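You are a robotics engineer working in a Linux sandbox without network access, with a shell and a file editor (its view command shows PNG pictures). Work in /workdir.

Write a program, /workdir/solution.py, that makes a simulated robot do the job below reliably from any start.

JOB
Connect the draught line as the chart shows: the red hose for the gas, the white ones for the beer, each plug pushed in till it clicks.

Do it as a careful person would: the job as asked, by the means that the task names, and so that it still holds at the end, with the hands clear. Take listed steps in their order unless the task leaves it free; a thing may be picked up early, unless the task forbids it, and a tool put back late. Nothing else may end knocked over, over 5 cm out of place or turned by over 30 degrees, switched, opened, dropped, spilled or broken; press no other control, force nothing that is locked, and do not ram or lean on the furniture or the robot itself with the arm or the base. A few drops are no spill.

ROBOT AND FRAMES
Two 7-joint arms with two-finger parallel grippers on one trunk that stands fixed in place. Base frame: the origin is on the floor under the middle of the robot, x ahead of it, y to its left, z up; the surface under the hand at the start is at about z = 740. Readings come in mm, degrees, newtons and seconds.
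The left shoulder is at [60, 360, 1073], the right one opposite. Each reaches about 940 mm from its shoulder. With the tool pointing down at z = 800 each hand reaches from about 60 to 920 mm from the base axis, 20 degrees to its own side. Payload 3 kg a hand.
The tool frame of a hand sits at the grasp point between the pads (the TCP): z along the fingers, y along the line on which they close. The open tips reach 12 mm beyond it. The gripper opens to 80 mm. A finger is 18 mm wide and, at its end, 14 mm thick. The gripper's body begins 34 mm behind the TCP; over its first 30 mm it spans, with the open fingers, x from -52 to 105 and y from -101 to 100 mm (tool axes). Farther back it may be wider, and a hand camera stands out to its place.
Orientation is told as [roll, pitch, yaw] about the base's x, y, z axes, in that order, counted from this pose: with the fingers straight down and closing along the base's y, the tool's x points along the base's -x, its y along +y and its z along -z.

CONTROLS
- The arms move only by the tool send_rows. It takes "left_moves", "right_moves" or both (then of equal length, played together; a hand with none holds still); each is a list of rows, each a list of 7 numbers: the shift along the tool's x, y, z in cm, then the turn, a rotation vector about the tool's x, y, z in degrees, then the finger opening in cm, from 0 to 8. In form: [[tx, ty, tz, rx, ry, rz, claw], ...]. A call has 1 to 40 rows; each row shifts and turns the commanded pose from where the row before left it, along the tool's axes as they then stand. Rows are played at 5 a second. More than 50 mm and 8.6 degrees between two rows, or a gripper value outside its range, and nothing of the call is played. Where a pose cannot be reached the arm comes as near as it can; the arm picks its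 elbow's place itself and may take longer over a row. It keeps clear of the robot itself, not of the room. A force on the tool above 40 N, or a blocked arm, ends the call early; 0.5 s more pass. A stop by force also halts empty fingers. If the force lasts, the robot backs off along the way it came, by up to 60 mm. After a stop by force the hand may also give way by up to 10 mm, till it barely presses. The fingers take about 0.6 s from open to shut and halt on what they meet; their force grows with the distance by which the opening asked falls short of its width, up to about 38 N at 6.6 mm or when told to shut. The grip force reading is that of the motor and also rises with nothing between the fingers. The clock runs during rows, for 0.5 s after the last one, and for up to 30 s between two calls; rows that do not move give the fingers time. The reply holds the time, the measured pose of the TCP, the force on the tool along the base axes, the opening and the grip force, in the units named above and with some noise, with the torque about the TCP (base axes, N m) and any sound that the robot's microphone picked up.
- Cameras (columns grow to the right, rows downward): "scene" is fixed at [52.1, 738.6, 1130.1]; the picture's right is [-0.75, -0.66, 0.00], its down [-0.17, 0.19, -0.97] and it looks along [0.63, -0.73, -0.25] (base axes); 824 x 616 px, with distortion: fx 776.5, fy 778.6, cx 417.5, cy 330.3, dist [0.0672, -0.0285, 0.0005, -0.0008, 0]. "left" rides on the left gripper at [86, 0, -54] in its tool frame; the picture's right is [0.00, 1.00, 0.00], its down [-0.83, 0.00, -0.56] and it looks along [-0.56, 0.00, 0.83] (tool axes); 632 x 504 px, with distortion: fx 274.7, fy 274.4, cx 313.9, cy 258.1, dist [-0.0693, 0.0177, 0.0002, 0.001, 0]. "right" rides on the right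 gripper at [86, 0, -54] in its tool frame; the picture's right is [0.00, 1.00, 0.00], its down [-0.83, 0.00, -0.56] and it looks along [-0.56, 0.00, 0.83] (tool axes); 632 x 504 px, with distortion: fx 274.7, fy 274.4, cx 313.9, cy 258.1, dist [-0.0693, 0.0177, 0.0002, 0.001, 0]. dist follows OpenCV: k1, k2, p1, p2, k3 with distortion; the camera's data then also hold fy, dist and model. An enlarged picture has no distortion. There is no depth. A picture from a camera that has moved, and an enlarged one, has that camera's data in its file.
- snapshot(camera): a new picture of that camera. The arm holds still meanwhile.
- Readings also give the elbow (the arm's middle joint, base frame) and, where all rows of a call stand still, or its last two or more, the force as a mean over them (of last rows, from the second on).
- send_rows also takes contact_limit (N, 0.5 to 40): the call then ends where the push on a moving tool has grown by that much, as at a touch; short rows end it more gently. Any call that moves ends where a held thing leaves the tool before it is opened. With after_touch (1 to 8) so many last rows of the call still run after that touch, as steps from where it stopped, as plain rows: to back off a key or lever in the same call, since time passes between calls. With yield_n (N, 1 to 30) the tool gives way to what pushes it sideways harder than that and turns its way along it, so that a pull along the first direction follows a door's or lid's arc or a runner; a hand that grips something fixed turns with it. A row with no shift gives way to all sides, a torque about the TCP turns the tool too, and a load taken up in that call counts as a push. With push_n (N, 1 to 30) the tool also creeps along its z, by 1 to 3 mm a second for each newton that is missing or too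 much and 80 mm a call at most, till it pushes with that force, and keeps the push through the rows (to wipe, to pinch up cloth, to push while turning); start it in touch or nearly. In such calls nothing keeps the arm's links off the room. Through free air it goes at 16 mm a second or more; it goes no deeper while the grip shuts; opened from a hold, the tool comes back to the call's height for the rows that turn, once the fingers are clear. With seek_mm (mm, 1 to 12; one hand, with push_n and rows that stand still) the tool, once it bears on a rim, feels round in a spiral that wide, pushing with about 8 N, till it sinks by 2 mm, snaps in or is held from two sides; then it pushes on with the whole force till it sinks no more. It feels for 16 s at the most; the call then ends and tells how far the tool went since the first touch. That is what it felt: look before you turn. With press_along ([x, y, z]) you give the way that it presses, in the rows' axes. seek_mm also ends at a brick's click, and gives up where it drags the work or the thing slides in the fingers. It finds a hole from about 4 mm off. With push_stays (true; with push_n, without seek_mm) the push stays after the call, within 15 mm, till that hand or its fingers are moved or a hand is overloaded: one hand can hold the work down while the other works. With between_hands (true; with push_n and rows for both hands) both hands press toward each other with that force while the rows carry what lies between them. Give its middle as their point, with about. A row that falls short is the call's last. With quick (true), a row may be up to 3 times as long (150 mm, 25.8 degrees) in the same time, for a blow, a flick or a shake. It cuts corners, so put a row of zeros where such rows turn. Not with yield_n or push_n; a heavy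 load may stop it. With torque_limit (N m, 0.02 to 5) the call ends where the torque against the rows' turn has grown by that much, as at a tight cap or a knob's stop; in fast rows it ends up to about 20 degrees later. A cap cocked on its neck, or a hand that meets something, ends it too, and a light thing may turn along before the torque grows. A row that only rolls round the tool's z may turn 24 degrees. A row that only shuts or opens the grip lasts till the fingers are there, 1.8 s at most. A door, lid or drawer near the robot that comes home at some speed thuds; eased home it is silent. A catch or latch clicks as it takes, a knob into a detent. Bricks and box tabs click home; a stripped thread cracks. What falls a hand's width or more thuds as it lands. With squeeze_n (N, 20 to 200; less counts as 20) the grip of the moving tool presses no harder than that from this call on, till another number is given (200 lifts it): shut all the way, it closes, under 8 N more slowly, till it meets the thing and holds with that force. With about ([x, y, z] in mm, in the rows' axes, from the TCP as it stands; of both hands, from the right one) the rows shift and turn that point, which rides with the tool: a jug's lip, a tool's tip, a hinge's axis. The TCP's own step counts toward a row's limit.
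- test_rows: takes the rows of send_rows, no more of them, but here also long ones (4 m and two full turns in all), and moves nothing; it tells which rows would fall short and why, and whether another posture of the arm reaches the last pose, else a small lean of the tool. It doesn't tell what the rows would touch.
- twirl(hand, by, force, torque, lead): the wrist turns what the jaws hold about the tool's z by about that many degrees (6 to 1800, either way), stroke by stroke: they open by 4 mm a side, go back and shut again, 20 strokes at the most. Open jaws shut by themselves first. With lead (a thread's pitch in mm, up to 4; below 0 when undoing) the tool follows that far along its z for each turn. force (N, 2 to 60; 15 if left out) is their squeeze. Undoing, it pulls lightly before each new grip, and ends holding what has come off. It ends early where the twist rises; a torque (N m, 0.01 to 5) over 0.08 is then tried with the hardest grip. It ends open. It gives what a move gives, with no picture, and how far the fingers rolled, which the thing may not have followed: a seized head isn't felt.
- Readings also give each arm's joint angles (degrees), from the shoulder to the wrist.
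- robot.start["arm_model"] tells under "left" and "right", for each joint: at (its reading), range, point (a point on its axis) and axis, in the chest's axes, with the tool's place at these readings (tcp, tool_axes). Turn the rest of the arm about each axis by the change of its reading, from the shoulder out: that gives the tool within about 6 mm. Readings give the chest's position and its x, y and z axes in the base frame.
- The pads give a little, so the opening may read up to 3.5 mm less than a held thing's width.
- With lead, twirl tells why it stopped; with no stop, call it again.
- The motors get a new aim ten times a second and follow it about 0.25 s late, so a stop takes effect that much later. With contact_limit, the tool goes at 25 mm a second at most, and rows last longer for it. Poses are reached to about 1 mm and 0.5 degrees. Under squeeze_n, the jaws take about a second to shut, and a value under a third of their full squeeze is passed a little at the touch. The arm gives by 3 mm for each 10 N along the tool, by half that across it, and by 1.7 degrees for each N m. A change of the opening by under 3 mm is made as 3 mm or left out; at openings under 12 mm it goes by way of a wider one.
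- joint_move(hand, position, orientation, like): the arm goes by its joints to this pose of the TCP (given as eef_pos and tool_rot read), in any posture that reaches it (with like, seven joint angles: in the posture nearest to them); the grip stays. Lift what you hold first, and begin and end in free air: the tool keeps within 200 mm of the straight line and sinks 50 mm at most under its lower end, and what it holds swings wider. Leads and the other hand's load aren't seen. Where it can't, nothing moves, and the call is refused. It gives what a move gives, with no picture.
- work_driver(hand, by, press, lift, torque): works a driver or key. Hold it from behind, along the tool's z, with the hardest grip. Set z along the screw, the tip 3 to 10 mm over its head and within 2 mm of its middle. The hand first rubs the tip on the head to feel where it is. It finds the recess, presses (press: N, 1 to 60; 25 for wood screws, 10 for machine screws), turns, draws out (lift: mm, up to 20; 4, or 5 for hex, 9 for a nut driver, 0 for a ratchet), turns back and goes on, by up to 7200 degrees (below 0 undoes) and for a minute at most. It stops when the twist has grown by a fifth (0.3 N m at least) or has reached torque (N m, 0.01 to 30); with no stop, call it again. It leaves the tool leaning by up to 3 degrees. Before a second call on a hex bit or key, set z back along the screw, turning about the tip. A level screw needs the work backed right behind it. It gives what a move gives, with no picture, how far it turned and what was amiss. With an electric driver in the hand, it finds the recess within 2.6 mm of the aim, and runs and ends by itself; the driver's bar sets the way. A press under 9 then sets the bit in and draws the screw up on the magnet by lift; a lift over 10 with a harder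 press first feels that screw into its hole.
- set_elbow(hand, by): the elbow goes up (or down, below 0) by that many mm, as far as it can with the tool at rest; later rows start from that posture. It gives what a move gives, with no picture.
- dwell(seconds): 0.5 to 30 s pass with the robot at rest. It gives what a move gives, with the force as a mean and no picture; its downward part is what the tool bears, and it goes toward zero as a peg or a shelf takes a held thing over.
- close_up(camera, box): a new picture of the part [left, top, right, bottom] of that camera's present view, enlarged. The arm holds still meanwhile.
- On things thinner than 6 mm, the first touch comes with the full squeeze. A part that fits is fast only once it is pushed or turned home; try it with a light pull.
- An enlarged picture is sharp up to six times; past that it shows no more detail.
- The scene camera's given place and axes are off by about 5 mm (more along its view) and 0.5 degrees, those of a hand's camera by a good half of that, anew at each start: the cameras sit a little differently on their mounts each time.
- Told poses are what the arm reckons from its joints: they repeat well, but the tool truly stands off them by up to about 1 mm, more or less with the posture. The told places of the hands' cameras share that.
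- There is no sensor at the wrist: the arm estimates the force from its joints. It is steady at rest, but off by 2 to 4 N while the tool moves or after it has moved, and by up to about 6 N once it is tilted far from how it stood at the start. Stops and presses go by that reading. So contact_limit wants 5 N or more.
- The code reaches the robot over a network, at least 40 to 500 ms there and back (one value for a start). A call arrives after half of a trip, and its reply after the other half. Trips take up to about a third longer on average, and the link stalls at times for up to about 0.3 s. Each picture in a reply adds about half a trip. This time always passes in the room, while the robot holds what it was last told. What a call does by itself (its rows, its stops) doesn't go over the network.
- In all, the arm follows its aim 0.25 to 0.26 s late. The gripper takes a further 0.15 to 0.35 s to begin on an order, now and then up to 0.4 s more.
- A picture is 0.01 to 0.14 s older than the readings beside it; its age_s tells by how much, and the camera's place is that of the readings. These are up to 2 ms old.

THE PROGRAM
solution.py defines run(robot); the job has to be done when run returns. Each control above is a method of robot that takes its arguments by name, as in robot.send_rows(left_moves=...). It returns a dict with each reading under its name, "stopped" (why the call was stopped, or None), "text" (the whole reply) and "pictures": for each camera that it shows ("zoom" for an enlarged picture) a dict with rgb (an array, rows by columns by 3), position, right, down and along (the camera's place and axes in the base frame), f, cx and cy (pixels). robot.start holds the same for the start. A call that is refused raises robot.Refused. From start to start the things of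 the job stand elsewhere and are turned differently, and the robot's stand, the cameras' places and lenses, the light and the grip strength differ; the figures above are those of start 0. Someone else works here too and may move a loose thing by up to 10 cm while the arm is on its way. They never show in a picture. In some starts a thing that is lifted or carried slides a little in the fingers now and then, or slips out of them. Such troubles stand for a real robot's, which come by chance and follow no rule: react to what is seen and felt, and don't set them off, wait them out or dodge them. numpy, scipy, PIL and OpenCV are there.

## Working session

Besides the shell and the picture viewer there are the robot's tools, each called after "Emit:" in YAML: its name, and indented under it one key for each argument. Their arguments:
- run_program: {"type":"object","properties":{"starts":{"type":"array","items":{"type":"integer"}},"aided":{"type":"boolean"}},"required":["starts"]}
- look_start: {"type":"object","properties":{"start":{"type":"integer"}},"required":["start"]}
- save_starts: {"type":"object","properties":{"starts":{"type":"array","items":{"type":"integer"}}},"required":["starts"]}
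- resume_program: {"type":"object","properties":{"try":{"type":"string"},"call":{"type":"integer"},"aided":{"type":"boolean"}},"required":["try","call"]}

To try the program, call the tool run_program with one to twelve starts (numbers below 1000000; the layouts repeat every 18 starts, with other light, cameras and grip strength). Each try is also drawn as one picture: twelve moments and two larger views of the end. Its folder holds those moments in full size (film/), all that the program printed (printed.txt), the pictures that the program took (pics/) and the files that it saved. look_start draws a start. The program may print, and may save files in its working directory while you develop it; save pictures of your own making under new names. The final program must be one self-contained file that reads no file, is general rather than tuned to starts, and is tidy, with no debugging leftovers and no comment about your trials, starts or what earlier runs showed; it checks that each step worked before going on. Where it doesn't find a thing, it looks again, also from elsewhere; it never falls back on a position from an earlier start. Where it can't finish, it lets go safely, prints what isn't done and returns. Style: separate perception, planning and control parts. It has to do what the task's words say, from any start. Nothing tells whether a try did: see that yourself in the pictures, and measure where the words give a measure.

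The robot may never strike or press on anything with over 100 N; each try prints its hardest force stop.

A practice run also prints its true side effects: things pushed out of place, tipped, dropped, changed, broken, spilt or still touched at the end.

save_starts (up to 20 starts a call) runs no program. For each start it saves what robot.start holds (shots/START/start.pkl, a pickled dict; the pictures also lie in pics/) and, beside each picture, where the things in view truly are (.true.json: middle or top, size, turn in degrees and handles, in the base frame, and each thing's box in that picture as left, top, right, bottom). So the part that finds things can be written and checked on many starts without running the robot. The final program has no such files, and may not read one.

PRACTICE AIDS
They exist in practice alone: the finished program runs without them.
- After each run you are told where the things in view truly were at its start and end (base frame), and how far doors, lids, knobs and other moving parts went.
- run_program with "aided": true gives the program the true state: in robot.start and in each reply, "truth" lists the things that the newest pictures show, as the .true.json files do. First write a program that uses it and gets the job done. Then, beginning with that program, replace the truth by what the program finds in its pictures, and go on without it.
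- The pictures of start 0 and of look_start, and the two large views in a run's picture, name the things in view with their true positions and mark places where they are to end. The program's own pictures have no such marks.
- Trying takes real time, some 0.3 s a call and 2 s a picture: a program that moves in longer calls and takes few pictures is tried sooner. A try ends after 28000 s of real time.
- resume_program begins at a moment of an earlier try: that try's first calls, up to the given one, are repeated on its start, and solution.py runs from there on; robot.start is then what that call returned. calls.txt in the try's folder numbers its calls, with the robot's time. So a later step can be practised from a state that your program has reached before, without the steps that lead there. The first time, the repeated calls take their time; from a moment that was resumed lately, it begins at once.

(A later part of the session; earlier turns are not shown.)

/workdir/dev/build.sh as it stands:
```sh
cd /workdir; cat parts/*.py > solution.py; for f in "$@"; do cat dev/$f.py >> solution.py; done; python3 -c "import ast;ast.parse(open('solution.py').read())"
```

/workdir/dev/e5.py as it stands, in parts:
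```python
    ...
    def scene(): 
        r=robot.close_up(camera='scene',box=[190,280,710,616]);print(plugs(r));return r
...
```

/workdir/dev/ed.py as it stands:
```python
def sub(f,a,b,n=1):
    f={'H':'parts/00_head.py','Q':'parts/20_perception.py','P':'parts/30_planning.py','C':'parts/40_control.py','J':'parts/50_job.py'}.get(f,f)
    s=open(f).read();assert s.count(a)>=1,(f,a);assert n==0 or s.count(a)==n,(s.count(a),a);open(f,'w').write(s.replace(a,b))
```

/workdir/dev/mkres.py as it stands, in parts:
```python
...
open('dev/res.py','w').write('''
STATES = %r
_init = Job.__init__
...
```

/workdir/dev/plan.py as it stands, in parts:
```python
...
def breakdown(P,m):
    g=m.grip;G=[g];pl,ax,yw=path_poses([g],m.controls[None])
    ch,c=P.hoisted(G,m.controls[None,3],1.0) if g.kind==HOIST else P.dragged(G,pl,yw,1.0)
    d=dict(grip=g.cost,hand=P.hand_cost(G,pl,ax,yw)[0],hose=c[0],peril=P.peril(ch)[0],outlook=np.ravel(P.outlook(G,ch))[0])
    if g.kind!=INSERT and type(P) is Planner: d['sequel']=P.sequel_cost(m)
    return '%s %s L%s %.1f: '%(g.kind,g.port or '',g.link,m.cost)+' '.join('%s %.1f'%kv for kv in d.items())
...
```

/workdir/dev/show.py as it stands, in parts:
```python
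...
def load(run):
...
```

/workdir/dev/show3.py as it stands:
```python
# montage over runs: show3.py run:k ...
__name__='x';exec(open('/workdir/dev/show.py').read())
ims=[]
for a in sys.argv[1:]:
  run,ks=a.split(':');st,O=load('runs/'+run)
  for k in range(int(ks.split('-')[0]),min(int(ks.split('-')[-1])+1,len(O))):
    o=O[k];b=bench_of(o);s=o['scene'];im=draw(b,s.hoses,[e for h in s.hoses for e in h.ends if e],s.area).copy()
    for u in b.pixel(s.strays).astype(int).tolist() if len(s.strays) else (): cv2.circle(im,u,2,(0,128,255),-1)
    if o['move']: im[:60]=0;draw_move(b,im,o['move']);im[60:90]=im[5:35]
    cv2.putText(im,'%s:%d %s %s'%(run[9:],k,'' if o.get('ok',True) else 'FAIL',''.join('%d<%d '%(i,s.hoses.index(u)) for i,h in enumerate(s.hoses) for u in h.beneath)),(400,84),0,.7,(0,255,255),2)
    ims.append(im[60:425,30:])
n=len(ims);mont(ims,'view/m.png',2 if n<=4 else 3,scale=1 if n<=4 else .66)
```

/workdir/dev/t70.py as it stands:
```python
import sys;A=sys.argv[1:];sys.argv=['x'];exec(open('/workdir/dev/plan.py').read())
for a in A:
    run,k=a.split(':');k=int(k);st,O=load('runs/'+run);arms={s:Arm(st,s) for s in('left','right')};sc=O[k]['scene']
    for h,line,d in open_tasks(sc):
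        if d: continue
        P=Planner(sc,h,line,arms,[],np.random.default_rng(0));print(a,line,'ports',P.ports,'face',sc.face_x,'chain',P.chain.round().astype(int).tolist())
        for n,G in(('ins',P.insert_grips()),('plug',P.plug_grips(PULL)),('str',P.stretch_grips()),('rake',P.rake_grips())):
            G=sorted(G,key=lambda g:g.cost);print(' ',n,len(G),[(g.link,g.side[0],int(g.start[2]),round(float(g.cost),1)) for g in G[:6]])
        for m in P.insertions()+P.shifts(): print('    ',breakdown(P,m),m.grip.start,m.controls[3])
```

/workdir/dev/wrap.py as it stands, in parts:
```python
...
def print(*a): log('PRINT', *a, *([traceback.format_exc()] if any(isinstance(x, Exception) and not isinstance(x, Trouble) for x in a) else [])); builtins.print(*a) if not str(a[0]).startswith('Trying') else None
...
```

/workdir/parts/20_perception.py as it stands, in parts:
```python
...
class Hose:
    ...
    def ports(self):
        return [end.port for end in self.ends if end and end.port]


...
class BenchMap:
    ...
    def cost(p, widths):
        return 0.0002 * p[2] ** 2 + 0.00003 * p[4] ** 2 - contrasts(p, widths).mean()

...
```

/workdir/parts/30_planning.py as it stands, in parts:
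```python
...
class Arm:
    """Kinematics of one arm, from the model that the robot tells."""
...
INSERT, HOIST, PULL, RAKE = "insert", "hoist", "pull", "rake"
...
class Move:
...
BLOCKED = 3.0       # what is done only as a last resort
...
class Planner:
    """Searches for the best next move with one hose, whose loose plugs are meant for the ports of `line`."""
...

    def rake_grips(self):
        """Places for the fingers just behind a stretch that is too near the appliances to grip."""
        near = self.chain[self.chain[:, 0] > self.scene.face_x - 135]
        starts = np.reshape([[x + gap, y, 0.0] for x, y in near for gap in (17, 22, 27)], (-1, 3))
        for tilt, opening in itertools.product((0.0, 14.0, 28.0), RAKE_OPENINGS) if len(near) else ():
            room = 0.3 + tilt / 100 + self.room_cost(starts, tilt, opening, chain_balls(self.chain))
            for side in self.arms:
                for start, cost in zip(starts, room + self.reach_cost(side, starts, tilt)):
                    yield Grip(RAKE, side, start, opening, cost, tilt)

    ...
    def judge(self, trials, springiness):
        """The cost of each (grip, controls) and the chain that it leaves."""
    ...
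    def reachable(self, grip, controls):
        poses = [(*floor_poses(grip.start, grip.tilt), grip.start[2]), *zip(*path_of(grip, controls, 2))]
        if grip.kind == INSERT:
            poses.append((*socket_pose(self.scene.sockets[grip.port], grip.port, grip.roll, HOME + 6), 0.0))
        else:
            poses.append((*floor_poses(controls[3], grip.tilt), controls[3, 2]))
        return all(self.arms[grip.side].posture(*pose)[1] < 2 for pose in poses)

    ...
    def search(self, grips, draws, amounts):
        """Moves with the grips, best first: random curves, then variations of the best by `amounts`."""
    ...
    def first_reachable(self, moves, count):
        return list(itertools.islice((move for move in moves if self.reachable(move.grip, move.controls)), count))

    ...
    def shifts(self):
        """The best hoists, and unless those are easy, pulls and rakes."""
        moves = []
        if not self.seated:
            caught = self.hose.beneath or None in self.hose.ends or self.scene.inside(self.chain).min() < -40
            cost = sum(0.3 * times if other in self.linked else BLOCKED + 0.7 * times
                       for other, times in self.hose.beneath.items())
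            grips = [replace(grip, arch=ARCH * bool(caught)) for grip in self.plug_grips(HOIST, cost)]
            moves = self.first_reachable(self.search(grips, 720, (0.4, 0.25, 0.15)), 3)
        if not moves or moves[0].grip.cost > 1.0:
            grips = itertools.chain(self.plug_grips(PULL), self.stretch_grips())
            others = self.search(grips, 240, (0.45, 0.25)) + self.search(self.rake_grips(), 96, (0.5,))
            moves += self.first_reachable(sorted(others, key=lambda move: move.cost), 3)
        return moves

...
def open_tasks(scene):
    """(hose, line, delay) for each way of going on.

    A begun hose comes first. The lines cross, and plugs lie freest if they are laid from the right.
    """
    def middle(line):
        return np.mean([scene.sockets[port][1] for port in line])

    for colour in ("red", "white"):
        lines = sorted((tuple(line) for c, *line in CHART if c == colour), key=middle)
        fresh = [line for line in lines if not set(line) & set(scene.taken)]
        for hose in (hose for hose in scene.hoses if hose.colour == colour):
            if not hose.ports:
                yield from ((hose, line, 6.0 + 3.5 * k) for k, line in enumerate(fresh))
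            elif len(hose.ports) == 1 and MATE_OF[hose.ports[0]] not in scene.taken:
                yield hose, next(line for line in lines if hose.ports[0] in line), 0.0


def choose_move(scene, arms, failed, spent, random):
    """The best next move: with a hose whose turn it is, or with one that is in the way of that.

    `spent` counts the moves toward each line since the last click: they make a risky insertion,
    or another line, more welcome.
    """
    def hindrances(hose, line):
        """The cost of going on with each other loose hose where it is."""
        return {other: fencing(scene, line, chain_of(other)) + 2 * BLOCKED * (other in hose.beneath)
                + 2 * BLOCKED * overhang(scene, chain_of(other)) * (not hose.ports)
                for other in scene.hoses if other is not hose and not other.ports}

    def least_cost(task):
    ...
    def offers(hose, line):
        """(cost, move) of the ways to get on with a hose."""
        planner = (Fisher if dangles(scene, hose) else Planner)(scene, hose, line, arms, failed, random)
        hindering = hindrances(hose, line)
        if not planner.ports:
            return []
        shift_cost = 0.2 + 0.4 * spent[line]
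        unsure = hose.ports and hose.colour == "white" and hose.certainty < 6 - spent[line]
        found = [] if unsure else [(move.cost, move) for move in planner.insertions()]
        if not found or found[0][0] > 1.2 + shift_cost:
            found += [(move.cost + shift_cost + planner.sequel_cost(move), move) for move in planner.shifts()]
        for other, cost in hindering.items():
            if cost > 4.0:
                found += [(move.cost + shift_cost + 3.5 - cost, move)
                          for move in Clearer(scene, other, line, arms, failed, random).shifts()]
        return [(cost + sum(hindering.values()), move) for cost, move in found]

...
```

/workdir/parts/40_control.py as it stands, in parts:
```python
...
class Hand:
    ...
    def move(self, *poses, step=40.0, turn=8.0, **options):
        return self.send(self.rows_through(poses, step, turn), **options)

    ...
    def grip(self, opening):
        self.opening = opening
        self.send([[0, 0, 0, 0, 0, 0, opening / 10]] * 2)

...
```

View /workdir/view/m.png

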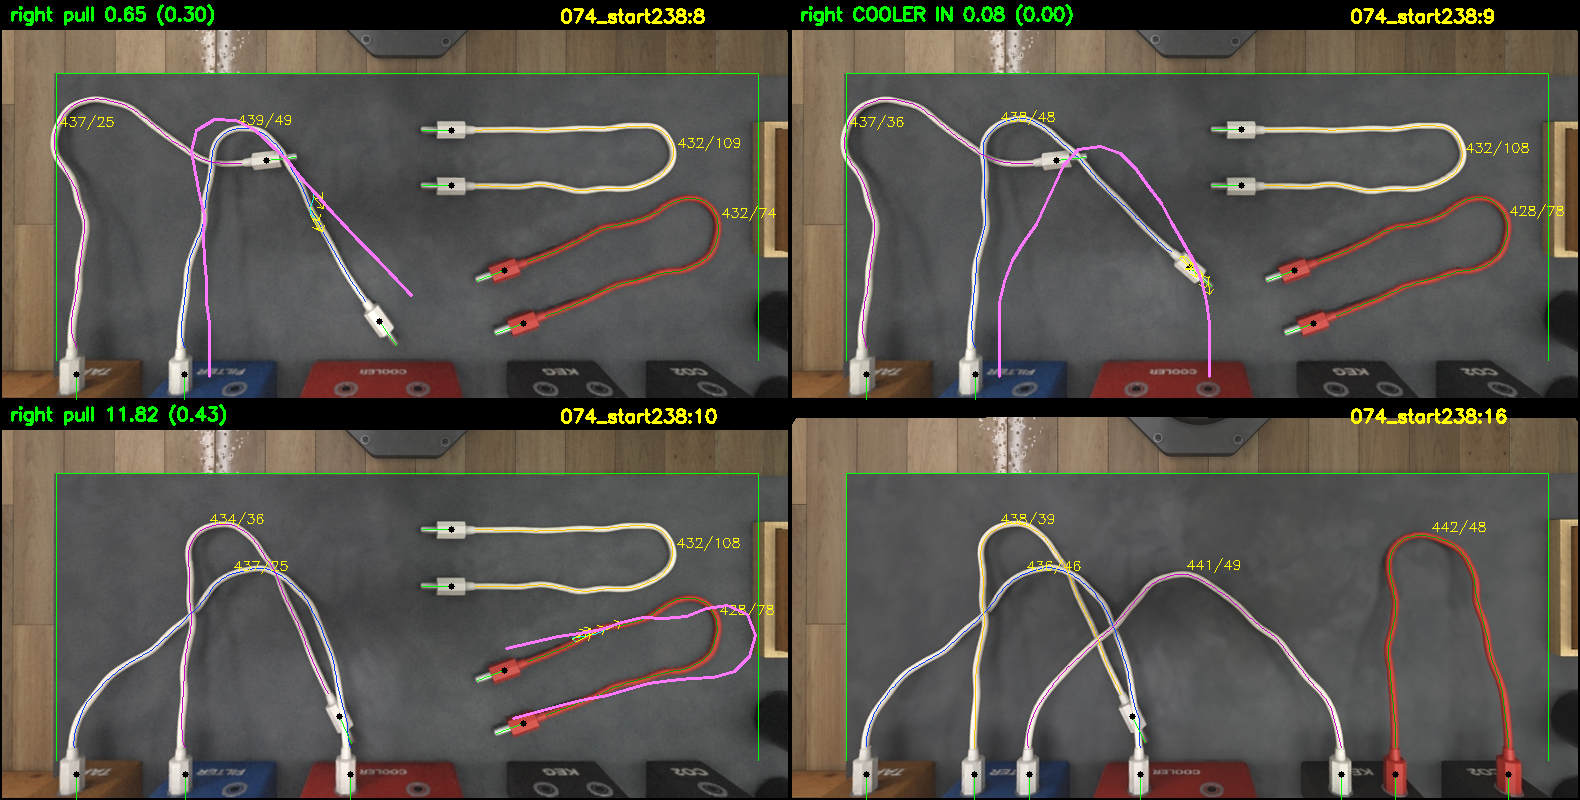

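```bash
cd /workdir && export OMP_NUM_THREADS=1 && grep -n "^BLOCKED\|^RAKE_OPENINGS\|^LIFT\|^ARCH" parts/30_planning.py; python - <<'E'
exec(open('/workdir/dev/ed.py').read())
sub('P','''    def rake_grips(self):
        """Places for the fingers just behind a stretch that is too near the appliances to grip."""
        near = self.chain[self.chain[:, 0] > self.scene.face_x - 135]
''','''    def rake_grips(self, within):
        """Places for the fingers just behind a stretch that lies `within` so much of the appliances."""
        near = self.chain[self.chain[:, 0] > self.scene.face_x - within]
''')
sub('P','''            others = self.search(grips, 240, (0.45, 0.25)) + self.search(self.rake_grips(), 96, (0.5,))
''','''            pulls = self.search(grips, 240, (0.45, 0.25))
            hemmed_in = all(move.grip.cost > BLOCKED for move in moves + pulls)
            others = pulls + self.search(self.rake_grips(np.inf if hemmed_in else 135.0), 96, (0.5,))
''')
sub('P','''    A begun hose comes first. The lines cross, and plugs lie freest if they are laid from the right.
''','''    A begun hose comes first, of two the upper one. The lines cross, and plugs lie freest if they are laid
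    from the right.
''')
sub('P','''                yield hose, next(line for line in lines if hose.ports[0] in line), 0.0
''','''                pinned = any(len(other.ports) == 1 for other in hose.beneath)
                yield hose, next(line for line in lines if hose.ports[0] in line), 3.0 * pinned
''')
E
sh dev/build.sh wrap; sed -i 's/P.rake_grips())/P.rake_grips(np.inf))/; s/if d: continue/if d>3: continue/' dev/t70.py
(python dev/plan.py 074_start238:9 074_start238:10 074_start238:16 074_start238:20 & python dev/t70.py 074_start238:10 074_start238:16 | cut -c1-250; wait)
```

```text
254:LIFT = {INSERT: 60.0, HOIST: 330.0, PULL: 25.0, RAKE: 0.0}
255:ARCH = 150.0        # a hose that is caught on another one or on an edge is hoisted so much higher
404:BLOCKED = 3.0       # what is done only as a last resort
074_start238:10 ('FILTER OUT', 'COOLER IN') ports ['COOLER IN'] face 690.1684384467076 chain [[706, -222], [653, -222], [632, -225], [611, -226], [590, -228], [568, -229], [547, -229], [526, -234], [505, -237], [484, -241], [464, -235], [454, -217], 
  ins 2 [(21, 'l', 24, 41.5), (21, 'r', 24, 41.5)]
  plug 10 [(21, 'l', 24, 40.5), (21, 'r', 24, 40.5), (21, 'r', 24, 69.9), (21, 'l', 24, 70.0), (21, 'r', 24, 70.4), (21, 'l', 24, 70.6)]
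  str 32 [(18, 'r', 21, 34.8), (18, 'l', 21, 34.8), (18, 'l', -158, 35.2), (19, 'r', 25, 35.3), (19, 'l', 25, 35.3), (18, 'r', 201, 35.3)]
  rake 1242 [(None, 'r', 0, 1.9), (None, 'l', 0, 2.2), (None, 'r', 0, 5.7), (None, 'r', 0, 5.8), (None, 'l', 0, 6.2), (None, 'l', 0, 6.3)]
074_start238:16 ('FILTER OUT', 'COOLER IN') ports ['COOLER IN'] face 690.1684384467076 chain [[707, -222], [654, -222], [633, -222], [611, -224], [590, -226], [568, -226], [547, -226], [526, -231], [504, -234], [484, -239], [463, -233], [453, -214], 
  ins 2 [(21, 'r', 26, 72.1), (21, 'l', 26, 72.1)]
  plug 10 [(21, 'r', 26, 68.7), (21, 'l', 26, 68.8), (21, 'r', 26, 70.1), (21, 'l', 26, 70.1), (21, 'l', -153, 70.9), (21, 'r', 206, 71.0)]
  str 32 [(17, 'r', 24, 36.5), (17, 'l', -155, 36.5), (17, 'l', 24, 36.5), (17, 'r', 204, 36.7), (13, 'r', 37, 37.5), (13, 'l', -142, 37.7)]
  rake 1242 [(None, 'r', 0, 1.9), (None, 'l', 0, 2.2), (None, 'r', 0, 5.5), (None, 'r', 0, 5.6), (None, 'l', 0, 5.9), (None, 'l', 0, 6.0)]
074_start238:9 beneath [[], [], [1], []] strays 0 ('insert', 1, 30.0, 25.0, np.float64(0.1)) 1s
074_start238:10 beneath [[], [2], [1], []] strays 0 ('pull', 0, 0.0, 20.0, np.float64(11.8)) 7s
074_start238:16 beneath [[], [2, 3, 3], [], [1, 2]] strays 0 None 1s
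074_start238:20 beneath [[], [2, 3], [], [1, 2]] strays 0 None 3s
```

View /workdir/view/m.png

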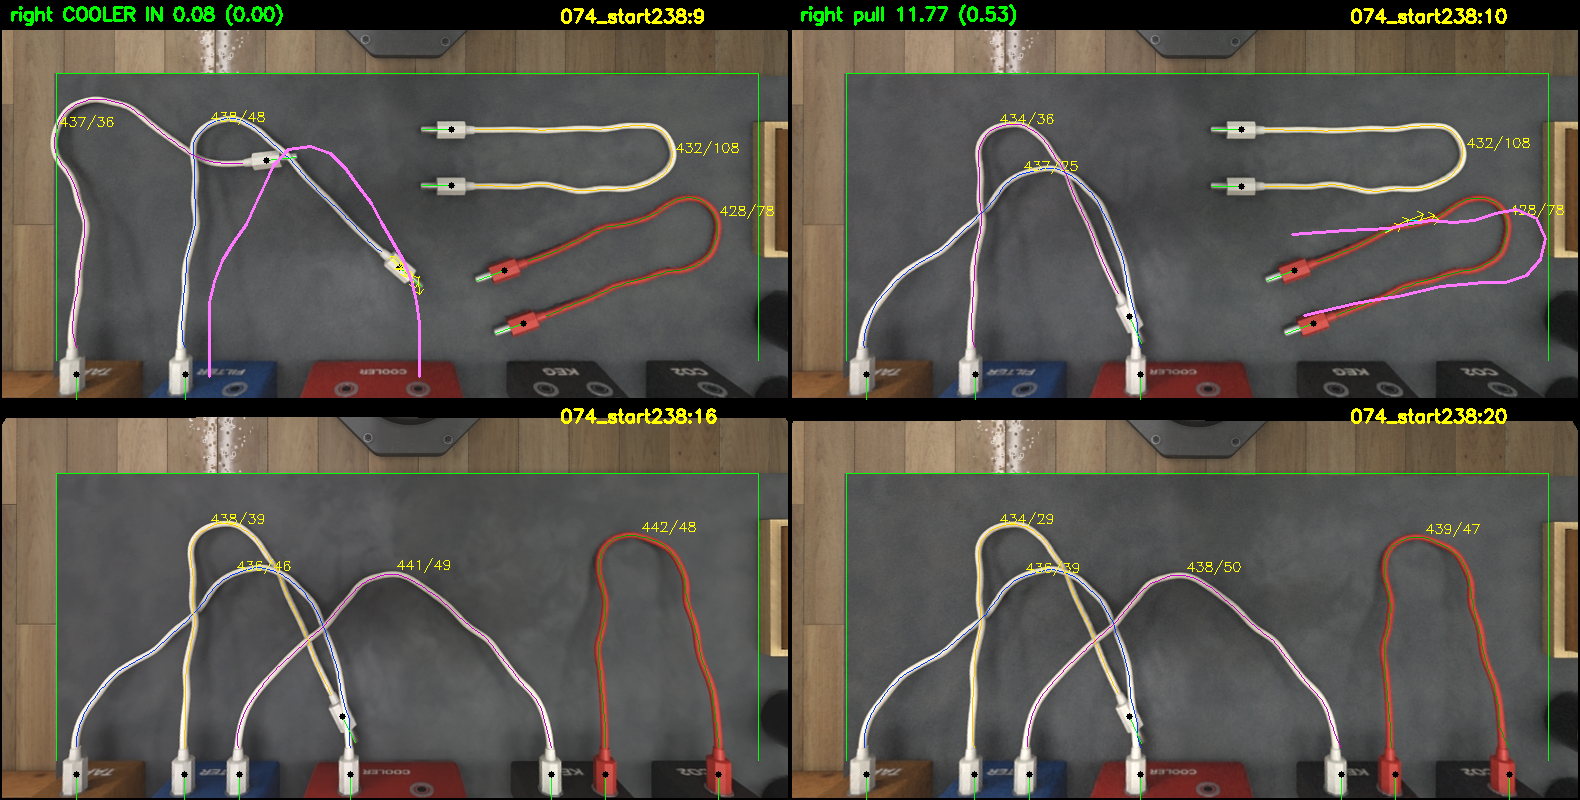

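```bash
cd /workdir && export OMP_NUM_THREADS=1 && sed -n 248,404p parts/30_planning.py; cat > dev/t71.py <<'E'
import sys;A=sys.argv[1:];sys.argv=['x'];exec(open('/workdir/dev/plan.py').read())
run,k=A[0].split(':');k=int(k);st,O=load('runs/'+run);arms={s:Arm(st,s) for s in('left','right')};sc=O[k]['scene']
h,line,d=[t for t in open_tasks(sc) if t[0].ports][0]
P=Planner(sc,h,line,arms,[],np.random.default_rng(0))
G=sorted(P.rake_grips(np.inf),key=lambda g:g.cost)[:4]
for g in G[:3]:
  for dx in (25,45,60):
    c=np.linspace(g.start,g.start-dx*X,4);cost,ch=P.judge([(g,c)],1.0);m=Move(h,g,c,cost[0],ch[0]);print(g.start,g.opening,g.tilt,dx,breakdown(P,m),ch[0,-2].round(),P.reachable(g,c))
print(sc.area)
E
python dev/t71.py 074_start238:10
```

```text
    return np.array(history)


# --- Moves ---

INSERT, HOIST, PULL, RAKE = "insert", "hoist", "pull", "rake"
LIFT = {INSERT: 60.0, HOIST: 330.0, PULL: 25.0, RAKE: 0.0}
ARCH = 150.0        # a hose that is caught on another one or on an edge is hoisted so much higher
PLUG_OPENING, STEM_OPENING, HOSE_OPENING, RAKE_OPENINGS = 25.0, 15.0, 20.0, (15.0, 45.0, 80.0)
RUN_UP = 42.0       # straight stretch before the stem reaches the socket
HOME = 16.0         # depth of the stem in the socket when it has clicked
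HOVER_Z = BENCH_Z + 250     # every move begins with the hand upright at this height
MOST_TILT = 34.0    # beyond it the camera touches the bench before the fingers do
STEPS = 28


@dataclass
class Grip:
    """How a hand takes on a hose.

    It holds a plug in order to insert it in `port` or to hoist the whole hose to another place,
    holds one link of the chain in order to pull it along, or rakes the hose away from the
    appliances with open fingers.
    """
    kind: str
    side: str
    start: np.ndarray   # x, y and yaw of the TCP
    opening: float
    cost: float
    tilt: float = 0.0
    link: int = None
    back: float = 0.0   # how far the TCP is behind the middle of the plug
    port: str = None
    roll: float = 0.0
    arch: float = 0.0   # how much higher the hand goes half way

    @property
    def on_plug(self):
        return self.link in PLUG_LINKS

    @property
    def width(self):
        """Of what it holds."""
        return 2 * (HOSE_RADIUS if not self.on_plug else STEM_RADIUS if self.back < -PLUG_HALF else PLUG_RADIUS)


@dataclass
class Move:
    hose: Hose
    grip: Grip
    controls: np.ndarray    # of a cubic curve in x, y and yaw
    cost: float
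    outcome: np.ndarray     # the chain that it should leave
    line: tuple = ()        # the two ports whose joining it serves


def floor_height(tilt):
    """Height of the TCP at which the finger tips all but touch the bench."""
    return BENCH_Z + 0.9 + FINGER_TIP * np.cos(np.radians(tilt)) + FINGER_HALF_WIDTH * np.sin(np.radians(tilt))


def floor_poses(starts, tilt):
    places = starts * [1, 1, 0] + np.multiply.outer(floor_height(tilt), Z)
    return places, hand_axes(starts[..., 2], tilt)


def plug_hold(port):
    """Tilt of the hand and the TCP's distance behind the plug's middle; the tall cooler needs more room."""
    return (30.0, 13.0) if port.startswith("COOLER") else (25.0, 6.0)


def path_poses(grips, controls, steps=STEPS):
    """Places, axes and yaws of the TCP along a curve for each grip: it rises at once and rolls on the way."""
    t = np.linspace(0, 1, steps + 1)[1:]
    track = np.stack([(1 - t) ** 3, 3 * t * (1 - t) ** 2, 3 * t * t * (1 - t), t ** 3], axis=1) @ controls
    tilt, roll, lift, arch = np.transpose([(g.tilt, g.roll, LIFT[g.kind], g.arch) for g in grips])[..., None]
    height = floor_height(tilt) + lift + arch * np.sin(np.pi * t)
    return np.dstack([track[..., :2], height]), hand_axes(track[..., 2], tilt, roll * ramp(t, 0.25, 0.7)), track[..., 2]


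def path_of(grip, controls, steps):
    return [part[0] for part in path_poses([grip], controls[None], steps)]


def socket_pose(socket, port, roll, depth):
    """Pose of the TCP with the stem of the plug that it holds `depth` deep in the socket."""
    tilt, back = plug_hold(port)
    above = floor_height(tilt) - BENCH_Z - PLUG_RADIUS
    up = Rotation.from_euler("x", roll, degrees=True).apply(Z)
    return socket + above * up + (depth - PLUG_TIP - back) * X, hand_axes(0.0, tilt, roll)


def hold_pose(scene, grip, plug):
    """Pose of the TCP on a plug. One that is to be inserted is held square, even if it is propped up."""
    yaw = plug.yaw + 180 * round((grip.start[2] - plug.yaw) / 180)
    place, axes = floor_poses(np.r_[(plug.centre - grip.back * heading(plug.yaw))[:2], yaw], grip.tilt)
    if grip.kind != INSERT:
        return place, axes
    pitch = np.clip(plug.pitch * ramp(abs(plug.pitch), 1.5, 3.5), -20, MOST_TILT - grip.tilt)
    flat = np.r_[plug.centre[:2], BENCH_Z + PLUG_RADIUS]
    turn = Rotation.from_rotvec(-pitch * heading(plug.yaw + 90), degrees=True).as_matrix()
    square = flat + turn @ (place - flat) + np.clip(plug.centre[2] - flat[2] - 1, 0, 15) * Z
    square[2] = max(square[2], floor_height(grip.tilt + pitch))
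    return (square, turn @ axes) if scene.firm_gap(square, turn @ axes) > 3 else (place, axes)


def roll_for(scene, port):
    """The least roll with which the hand has room at a socket, or None."""
    return next((roll for roll in (0.0, 15.0, -15.0, 28.0, -28.0)
                 if scene.firm_gap(*socket_pose(scene.sockets[port], port, roll, HOME), face=False) > 3), None)


def regrip_pose(scene, port):
    """Pose of the TCP on a plug that stands in its socket, or None if the hand has no room there."""
    roll = roll_for(replace(scene, taken=tuple(other for other in scene.taken if other != port)), port)
    if roll is None:
        return None
    place, axes = socket_pose(scene.sockets[port], port, roll, HOME - 4)
    balls = np.concatenate([np.zeros((0, 4))] + [hose_balls(hose) for hose in scene.hoses if port not in hose.ports])
    return (place, axes) if gap_to_balls((finger_box(PLUG_OPENING),), place, axes, balls) > 0 else None


def backing_out(scene, move):
    """The shift that draws the stem of the gripped plug from under other hoses, which it would hook."""
    grip = move.grip
    if not grip.on_plug:
        return np.zeros(3)
    plug = move.hose.ends[grip.link > 0]
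    points = np.concatenate([scene.strays] + [hose_balls(hose)[:, :3] for hose in scene.hoses if hose is not move.hose])
    ahead, aside = ((points - plug.centre) @ heading(plug.yaw + turn) for turn in (0, 90))
    across = ahead[(np.abs(aside) < 12) & (ahead > 0)]
    shift = min(across.min(initial=np.inf) - PLUG_TIP - 10, 0.0) * heading(plug.yaw)
    place, axes = floor_poses(grip.start, grip.tilt)
    return shift if scene.firm_gap(place + shift, axes) > 3 else np.zeros(3)


def routes(scene, move, arm):
    """The poses of a move from the grip on, with the hand more or less upright on the way."""
    grip = move.grip
    lift = LIFT[grip.kind]
    place, axes = floor_poses(grip.start, grip.tilt)
    place = place + backing_out(scene, move)
    places, all_axes, yaws = path_of(grip, move.controls, 14)
    places, all_axes, yaws = np.r_[[place + lift * Z], places], np.r_[[axes], all_axes], np.r_[grip.start[2], yaws]
    last = {HOIST: (45 - lift) * Z, RAKE: 6 * X}.get(grip.kind, 0.0)
    easing = np.clip(grip.tilt - arm.safe_tilt(places, yaws), 0, grip.tilt)
    for dips in (easing, 0.0, grip.tilt / 2, grip.tilt) if grip.kind in (INSERT, HOIST) else (0.0,):
        dips = np.outer(dips + np.zeros(len(places)), Y)
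        eased = places + 0.6 * dips[:, 1:2] * Z, all_axes @ Rotation.from_rotvec(dips, degrees=True).as_matrix()
        if not dips.any() or scene.firm_gap(*eased).min() > 3:
            yield [(places[0], axes), *zip(*eased), (places[-1], all_axes[-1]), (places[-1] + last, all_axes[-1])]


# --- Choosing the next move ---

# Costs are counted roughly in extra moves.
BLOCKED = 3.0       # what is done only as a last resort
[ 483.4 -195.7    0. ] 15.0 28.0 25 rake  LNone 14.4: grip 1.9 hand 0.3 hose 1.5 peril 0.0 outlook 9.5 sequel 7.0 [ 600. -102.] False
[ 483.4 -195.7    0. ] 15.0 28.0 45 rake  LNone 14.7: grip 1.9 hand 0.3 hose 3.2 peril 0.0 outlook 9.3 sequel 7.0 [578. -89.] False
[ 483.4 -195.7    0. ] 15.0 28.0 60 rake  LNone 6.4: grip 1.9 hand 0.3 hose 3.1 peril 0.0 outlook 1.2 sequel 0.1 [531. -65.] False
[ 483.4 -195.7    0. ] 15.0 28.0 25 rake  LNone 14.8: grip 2.2 hand 0.3 hose 1.5 peril 0.0 outlook 9.5 sequel 7.0 [ 600. -102.] True
[ 483.4 -195.7    0. ] 15.0 28.0 45 rake  LNone 15.1: grip 2.2 hand 0.3 hose 3.2 peril 0.0 outlook 9.3 sequel 7.0 [578. -89.] True
[ 483.4 -195.7    0. ] 15.0 28.0 60 rake  LNone 6.8: grip 2.2 hand 0.2 hose 3.1 peril 0.0 outlook 1.2 sequel 0.1 [531. -65.] True
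[ 481.1 -216.6    0. ] 15.0 14.0 25 rake  LNone 17.2: grip 5.7 hand 0.0 hose 0.0 peril 0.0 outlook 9.6 sequel 7.0 [ 614. -100.] True
[ 481.1 -216.6    0. ] 15.0 14.0 45 rake  LNone 17.9: grip 5.7 hand 0.0 hose 2.6 peril 0.0 outlook 9.5 sequel 7.0 [590. -93.] True
[ 481.1 -216.6    0. ] 15.0 14.0 60 rake  LNone 16.7: grip 5.7 hand 0.0 hose 2.8 peril 0.0 outlook 8.2 sequel 7.0 [555. -73.] True
(np.float64(402.89032129539555), np.float64(-375.1086012137511), np.float64(326.8913987862489))
```

```bash
cd /workdir && export OMP_NUM_THREADS=1 && python - <<'E'
exec(open('/workdir/dev/ed.py').read())
sub('P','''            pulls = self.search(grips, 240, (0.45, 0.25))
            hemmed_in = all(move.grip.cost > BLOCKED for move in moves + pulls)
            others = pulls + self.search(self.rake_grips(np.inf if hemmed_in else 135.0), 96, (0.5,))
            moves += self.first_reachable(sorted(others, key=lambda move: move.cost), 3)
''','''            others = self.search(grips, 240, (0.45, 0.25)) + self.search(self.rake_grips(135.0), 96, (0.5,))
            moves += self.first_reachable(sorted(others, key=lambda move: move.cost), 3)
        if all(move.grip.cost > BLOCKED for move in moves):     # hemmed in by others: hook it wherever there is room
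            for side in self.arms:
                grips = (grip for grip in self.rake_grips(np.inf) if grip.side == side)
                moves += self.first_reachable(self.search(grips, 96, (0.5,)), 1)
''')
E
sh dev/build.sh wrap; grep -n "^25[6-9]\|^26[0-3]\|^39[7-9]\|^40[01]" runs/074_start238/calls.txt | cut -c1-90
python dev/mkres.py 075_start238:3; head -c 700 dev/res.py; echo
python dev/plan.py 074_start238:10 074_start238:13 074_start238:16 074_start238:20
```

```text
256:256 704.9 s joint_move
257:257 705.2 s close_up
258:258 705.7 s close_up
259:259 710.6 s joint_move
260:260 712.5 s send_rows
261:261 712.8 s close_up
262:262 714.5 s send_rows
263:263 714.8 s close_up
075_start238:3 89

STATES = {209.6: {'area': [402.89032129539555, -375.1086012137511, 326.8913987862489], 'entered': ['TAP IN'], 'sockets': {'left': {'CO2 OUT': [690.1684384467076, 249.64317685904712, 793.3883889231226], 'KEG GAS': [690.1684384467076, 149.19673118080175, 793.3883889231226], 'KEG BEER': [690.1684384467076, 101.44940078145356, 793.3883889231226], 'COOLER IN': [690.1684384467076, -11.893483420184964, 793.3883889231226], 'COOLER OUT': [690.1684384467076, -75.61212131353034, 793.3883889231226], 'FILTER IN': [690.1684384467076, -174.1404227196099, 793.3883889231226], 'FILTER OUT': [690.1684384467076, -221.91356400587503, 793.3883889231226], 'TAP IN': [690.1684384467076, -317.74160112421515, 793.388
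074_start238:10 beneath [[], [2], [1], []] strays 0 ('rake', 2, 28.0, 15.0, np.float64(9.3)) 4s
074_start238:13 beneath [[], [2, 2], [1], [0, 0]] strays 0 ('insert', 0, 25.0, 25.0, np.float64(1.5)) 3s
074_start238:16 beneath [[], [2, 3, 3], [], [1, 2]] strays 0 ('rake', 3, 28.0, 15.0, np.float64(12.5)) 2s
074_start238:20 beneath [[], [2, 3], [], [1, 2]] strays 0 ('rake', 3, 28.0, 15.0, np.float64(14.1)) 4s
```

View /workdir/view/m.png

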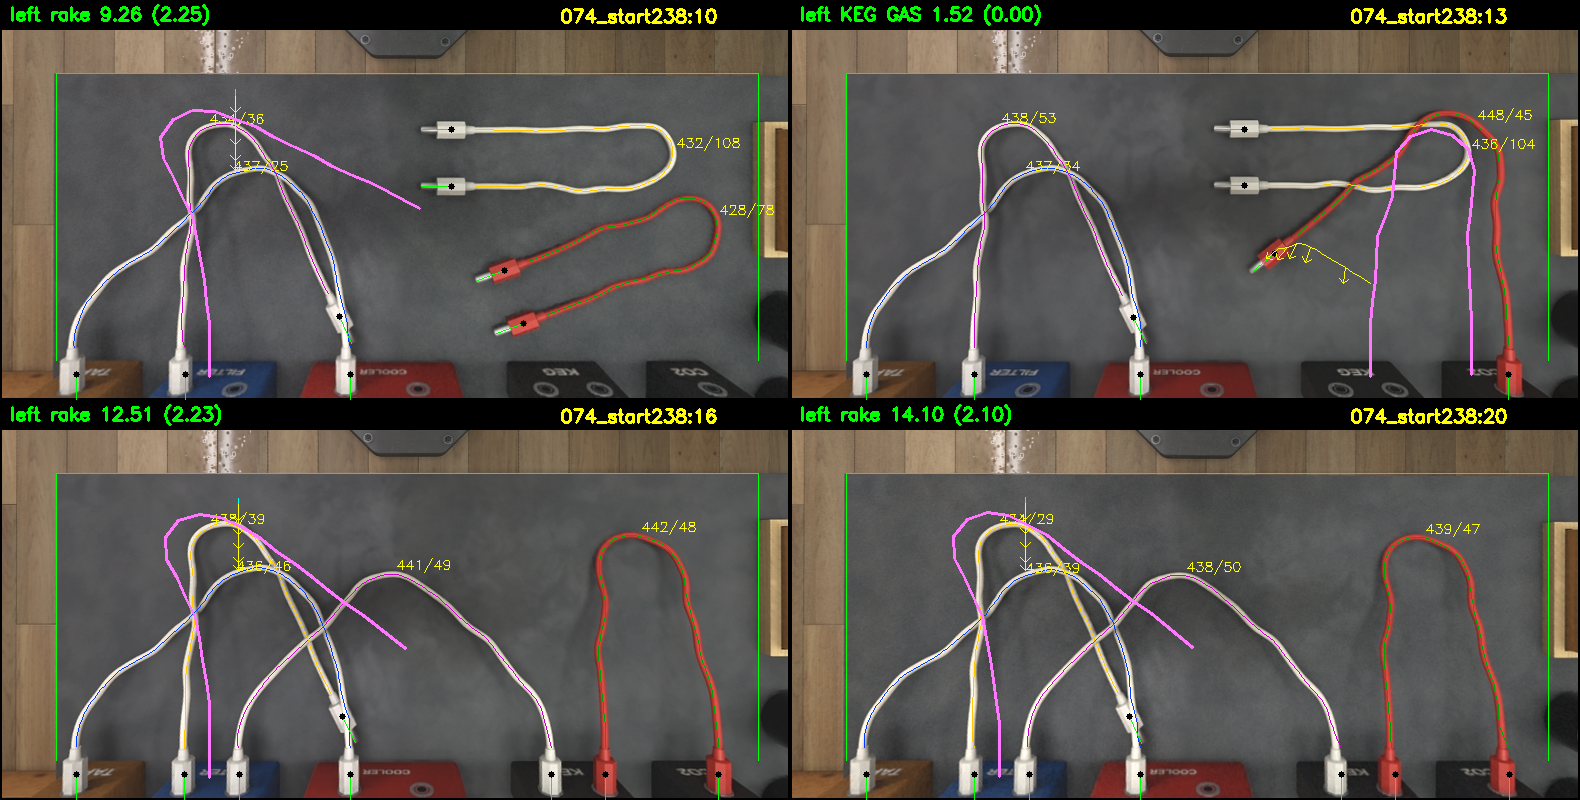

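```bash
cd /workdir && python - <<'E'
import re
C=[l.split() for l in open('runs/074_start238/calls.txt') if l[0].isdigit()]
S=[C[i-1] for i in range(1,len(C)-1) if C[i][3]=='close_up' and C[i+1][3]=='close_up']
print([(k,c[0],c[1],c[3]) for k,c in enumerate(S)][8:18])
s=open('dev/res.py').read();st=eval(re.search(r'STATES = (.*)',s)[1]);v=list(st.values())[0]
new={float(S[10][1]):dict(v,entered=['TAP IN','FILTER OUT','COOLER OUT']),float(S[16][1]):dict(v,entered=['TAP IN','FILTER OUT','COOLER OUT','CO2 OUT','KEG GAS','KEG BEER','FILTER IN'])}
open('dev/res.py','w').write(re.sub(r'STATES = .*','STATES = %r'%new,s))
E
sh dev/build.sh wrap res
```

```text
[(8, '181', '491.2', 'joint_move'), (9, '197', '528.7', 'joint_move'), (10, '221', '601.0', 'joint_move'), (11, '238', '646.9', 'joint_move'), (12, '256', '704.9', 'joint_move'), (13, '280', '757.0', 'joint_move'), (14, '304', '810.4', 'joint_move'), (15, '328', '872.6', 'joint_move'), (16, '352', '929.8', 'joint_move'), (17, '355', '935.1', 'joint_move')]
```

Emit:
resume_program:
  try: "074_start238"
  call: 221

```text
start 238: the program ran to its end; ended at 1060 s after 181 calls; force stops 3, the hardest at 40 N; side effects: none; picture: runs/076_start238/film.png
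truly, at the start (base frame, mm): red hose middle [580.0, 205.0, 744.0]; hose plug middle [598.0, 72.0, 748.0], turned 23.0 degrees; hose plug middle [651.0, 91.0, 748.0], turned 23.0 degrees; white hose middle [484.0, 150.0, 744.0]; hose plug middle [457.0, 18.0, 748.0], turned 4.0 degrees; hose plug middle [513.0, 18.0, 748.0], turned 4.0 degrees; white hose middle [655.0, -266.0, 744.0]; hose plug middle [603.0, -156.0, 748.0], turned 36.0 degrees; hose plug middle [652.0, -128.0, 748.0], turned 38.0 degrees; white hose middle [506.0, -193.0, 744.0]; hose plug middle [447.0, -72.0, 748.0], turned 18.0 degrees; hose plug middle [501.0, -59.0, 748.0], turned 18.0 degrees; notched divider middle [515.0, 345.0, 780.0], turned 0.0 degrees; stubby bottle middle [647.0, 357.0, 824.0], turned -15.0 degrees; stubby bottle middle [733.0, 357.0, 824.0], turned -65.0 degrees; stubby bottle middle [647.0, 443.0, 824.0], turned -40.0 degrees
truly, at the end (base frame, mm): red hose middle [551.0, 200.0, 770.0]; hose plug middle [679.0, 149.0, 792.0], turned -92.0 degrees; hose plug middle [679.0, 250.0, 792.0], turned -89.0 degrees; white hose middle [569.0, -37.0, 774.0]; hose plug middle [679.0, -176.0, 792.0], turned -89.0 degrees; hose plug middle [679.0, 101.0, 792.0], turned -165.0 degrees; white hose middle [566.0, -187.0, 768.0]; hose plug middle [679.0, -77.0, 792.0], turned -19.0 degrees; hose plug middle [679.0, -320.0, 792.0], turned -18.0 degrees; white hose middle [560.0, -116.0, 768.0]; hose plug middle [679.0, -13.0, 792.0], turned -82.0 degrees; hose plug middle [679.0, -224.0, 792.0], turned -75.0 degrees; thumb nut middle [462.0, 485.0, 747.0], turned -90.0 degrees; thumb nut middle [462.0, 430.0, 747.0], turned -90.0 degrees; notched divider middle [515.0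, 345.0, 780.0], turned 0.0 degrees; locking peg middle [517.0, 446.0, 749.0], turned -90.0 degrees
All four lines are connected.
rIphIIII presses 0 cpu 51
```

```bash
cd /workdir && export OMP_NUM_THREADS=1 && sh dev/build.sh wrap && cp -r parts old/parts_v16 && python dev/show3.py 075_start256:11-22
```

```text
(no output)
```

View /workdir/view/m.png

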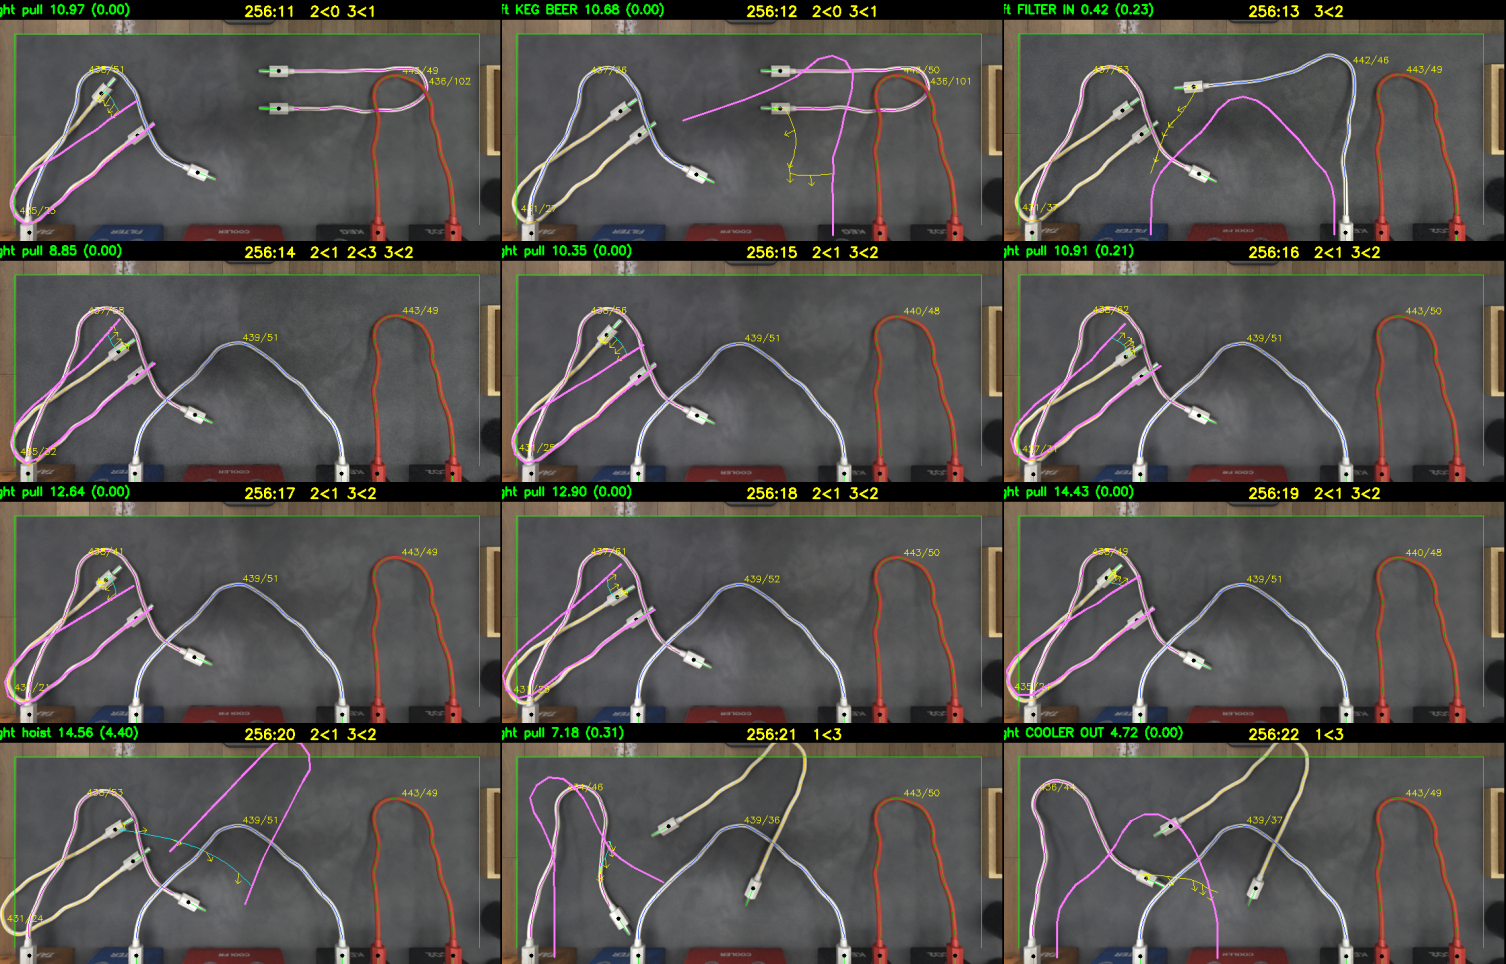

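```bash
cd /workdir && export OMP_NUM_THREADS=1 && python - <<'E'
exec(open('/workdir/dev/ed.py').read())
sub('P','''                found += [(move.cost + shift_cost + 3.5 - cost, move)
''','''                found += [(move.cost + shift_cost * (move.grip.kind != HOIST) + 3.6 - cost, move)
''')
sub('P','''they make a risky insertion,
    or another line, more welcome.''','''they make a risky insertion,
    hoisting what is in the way, or another line, more welcome.''')
E
sh dev/build.sh wrap
```

```text
(no output)
```

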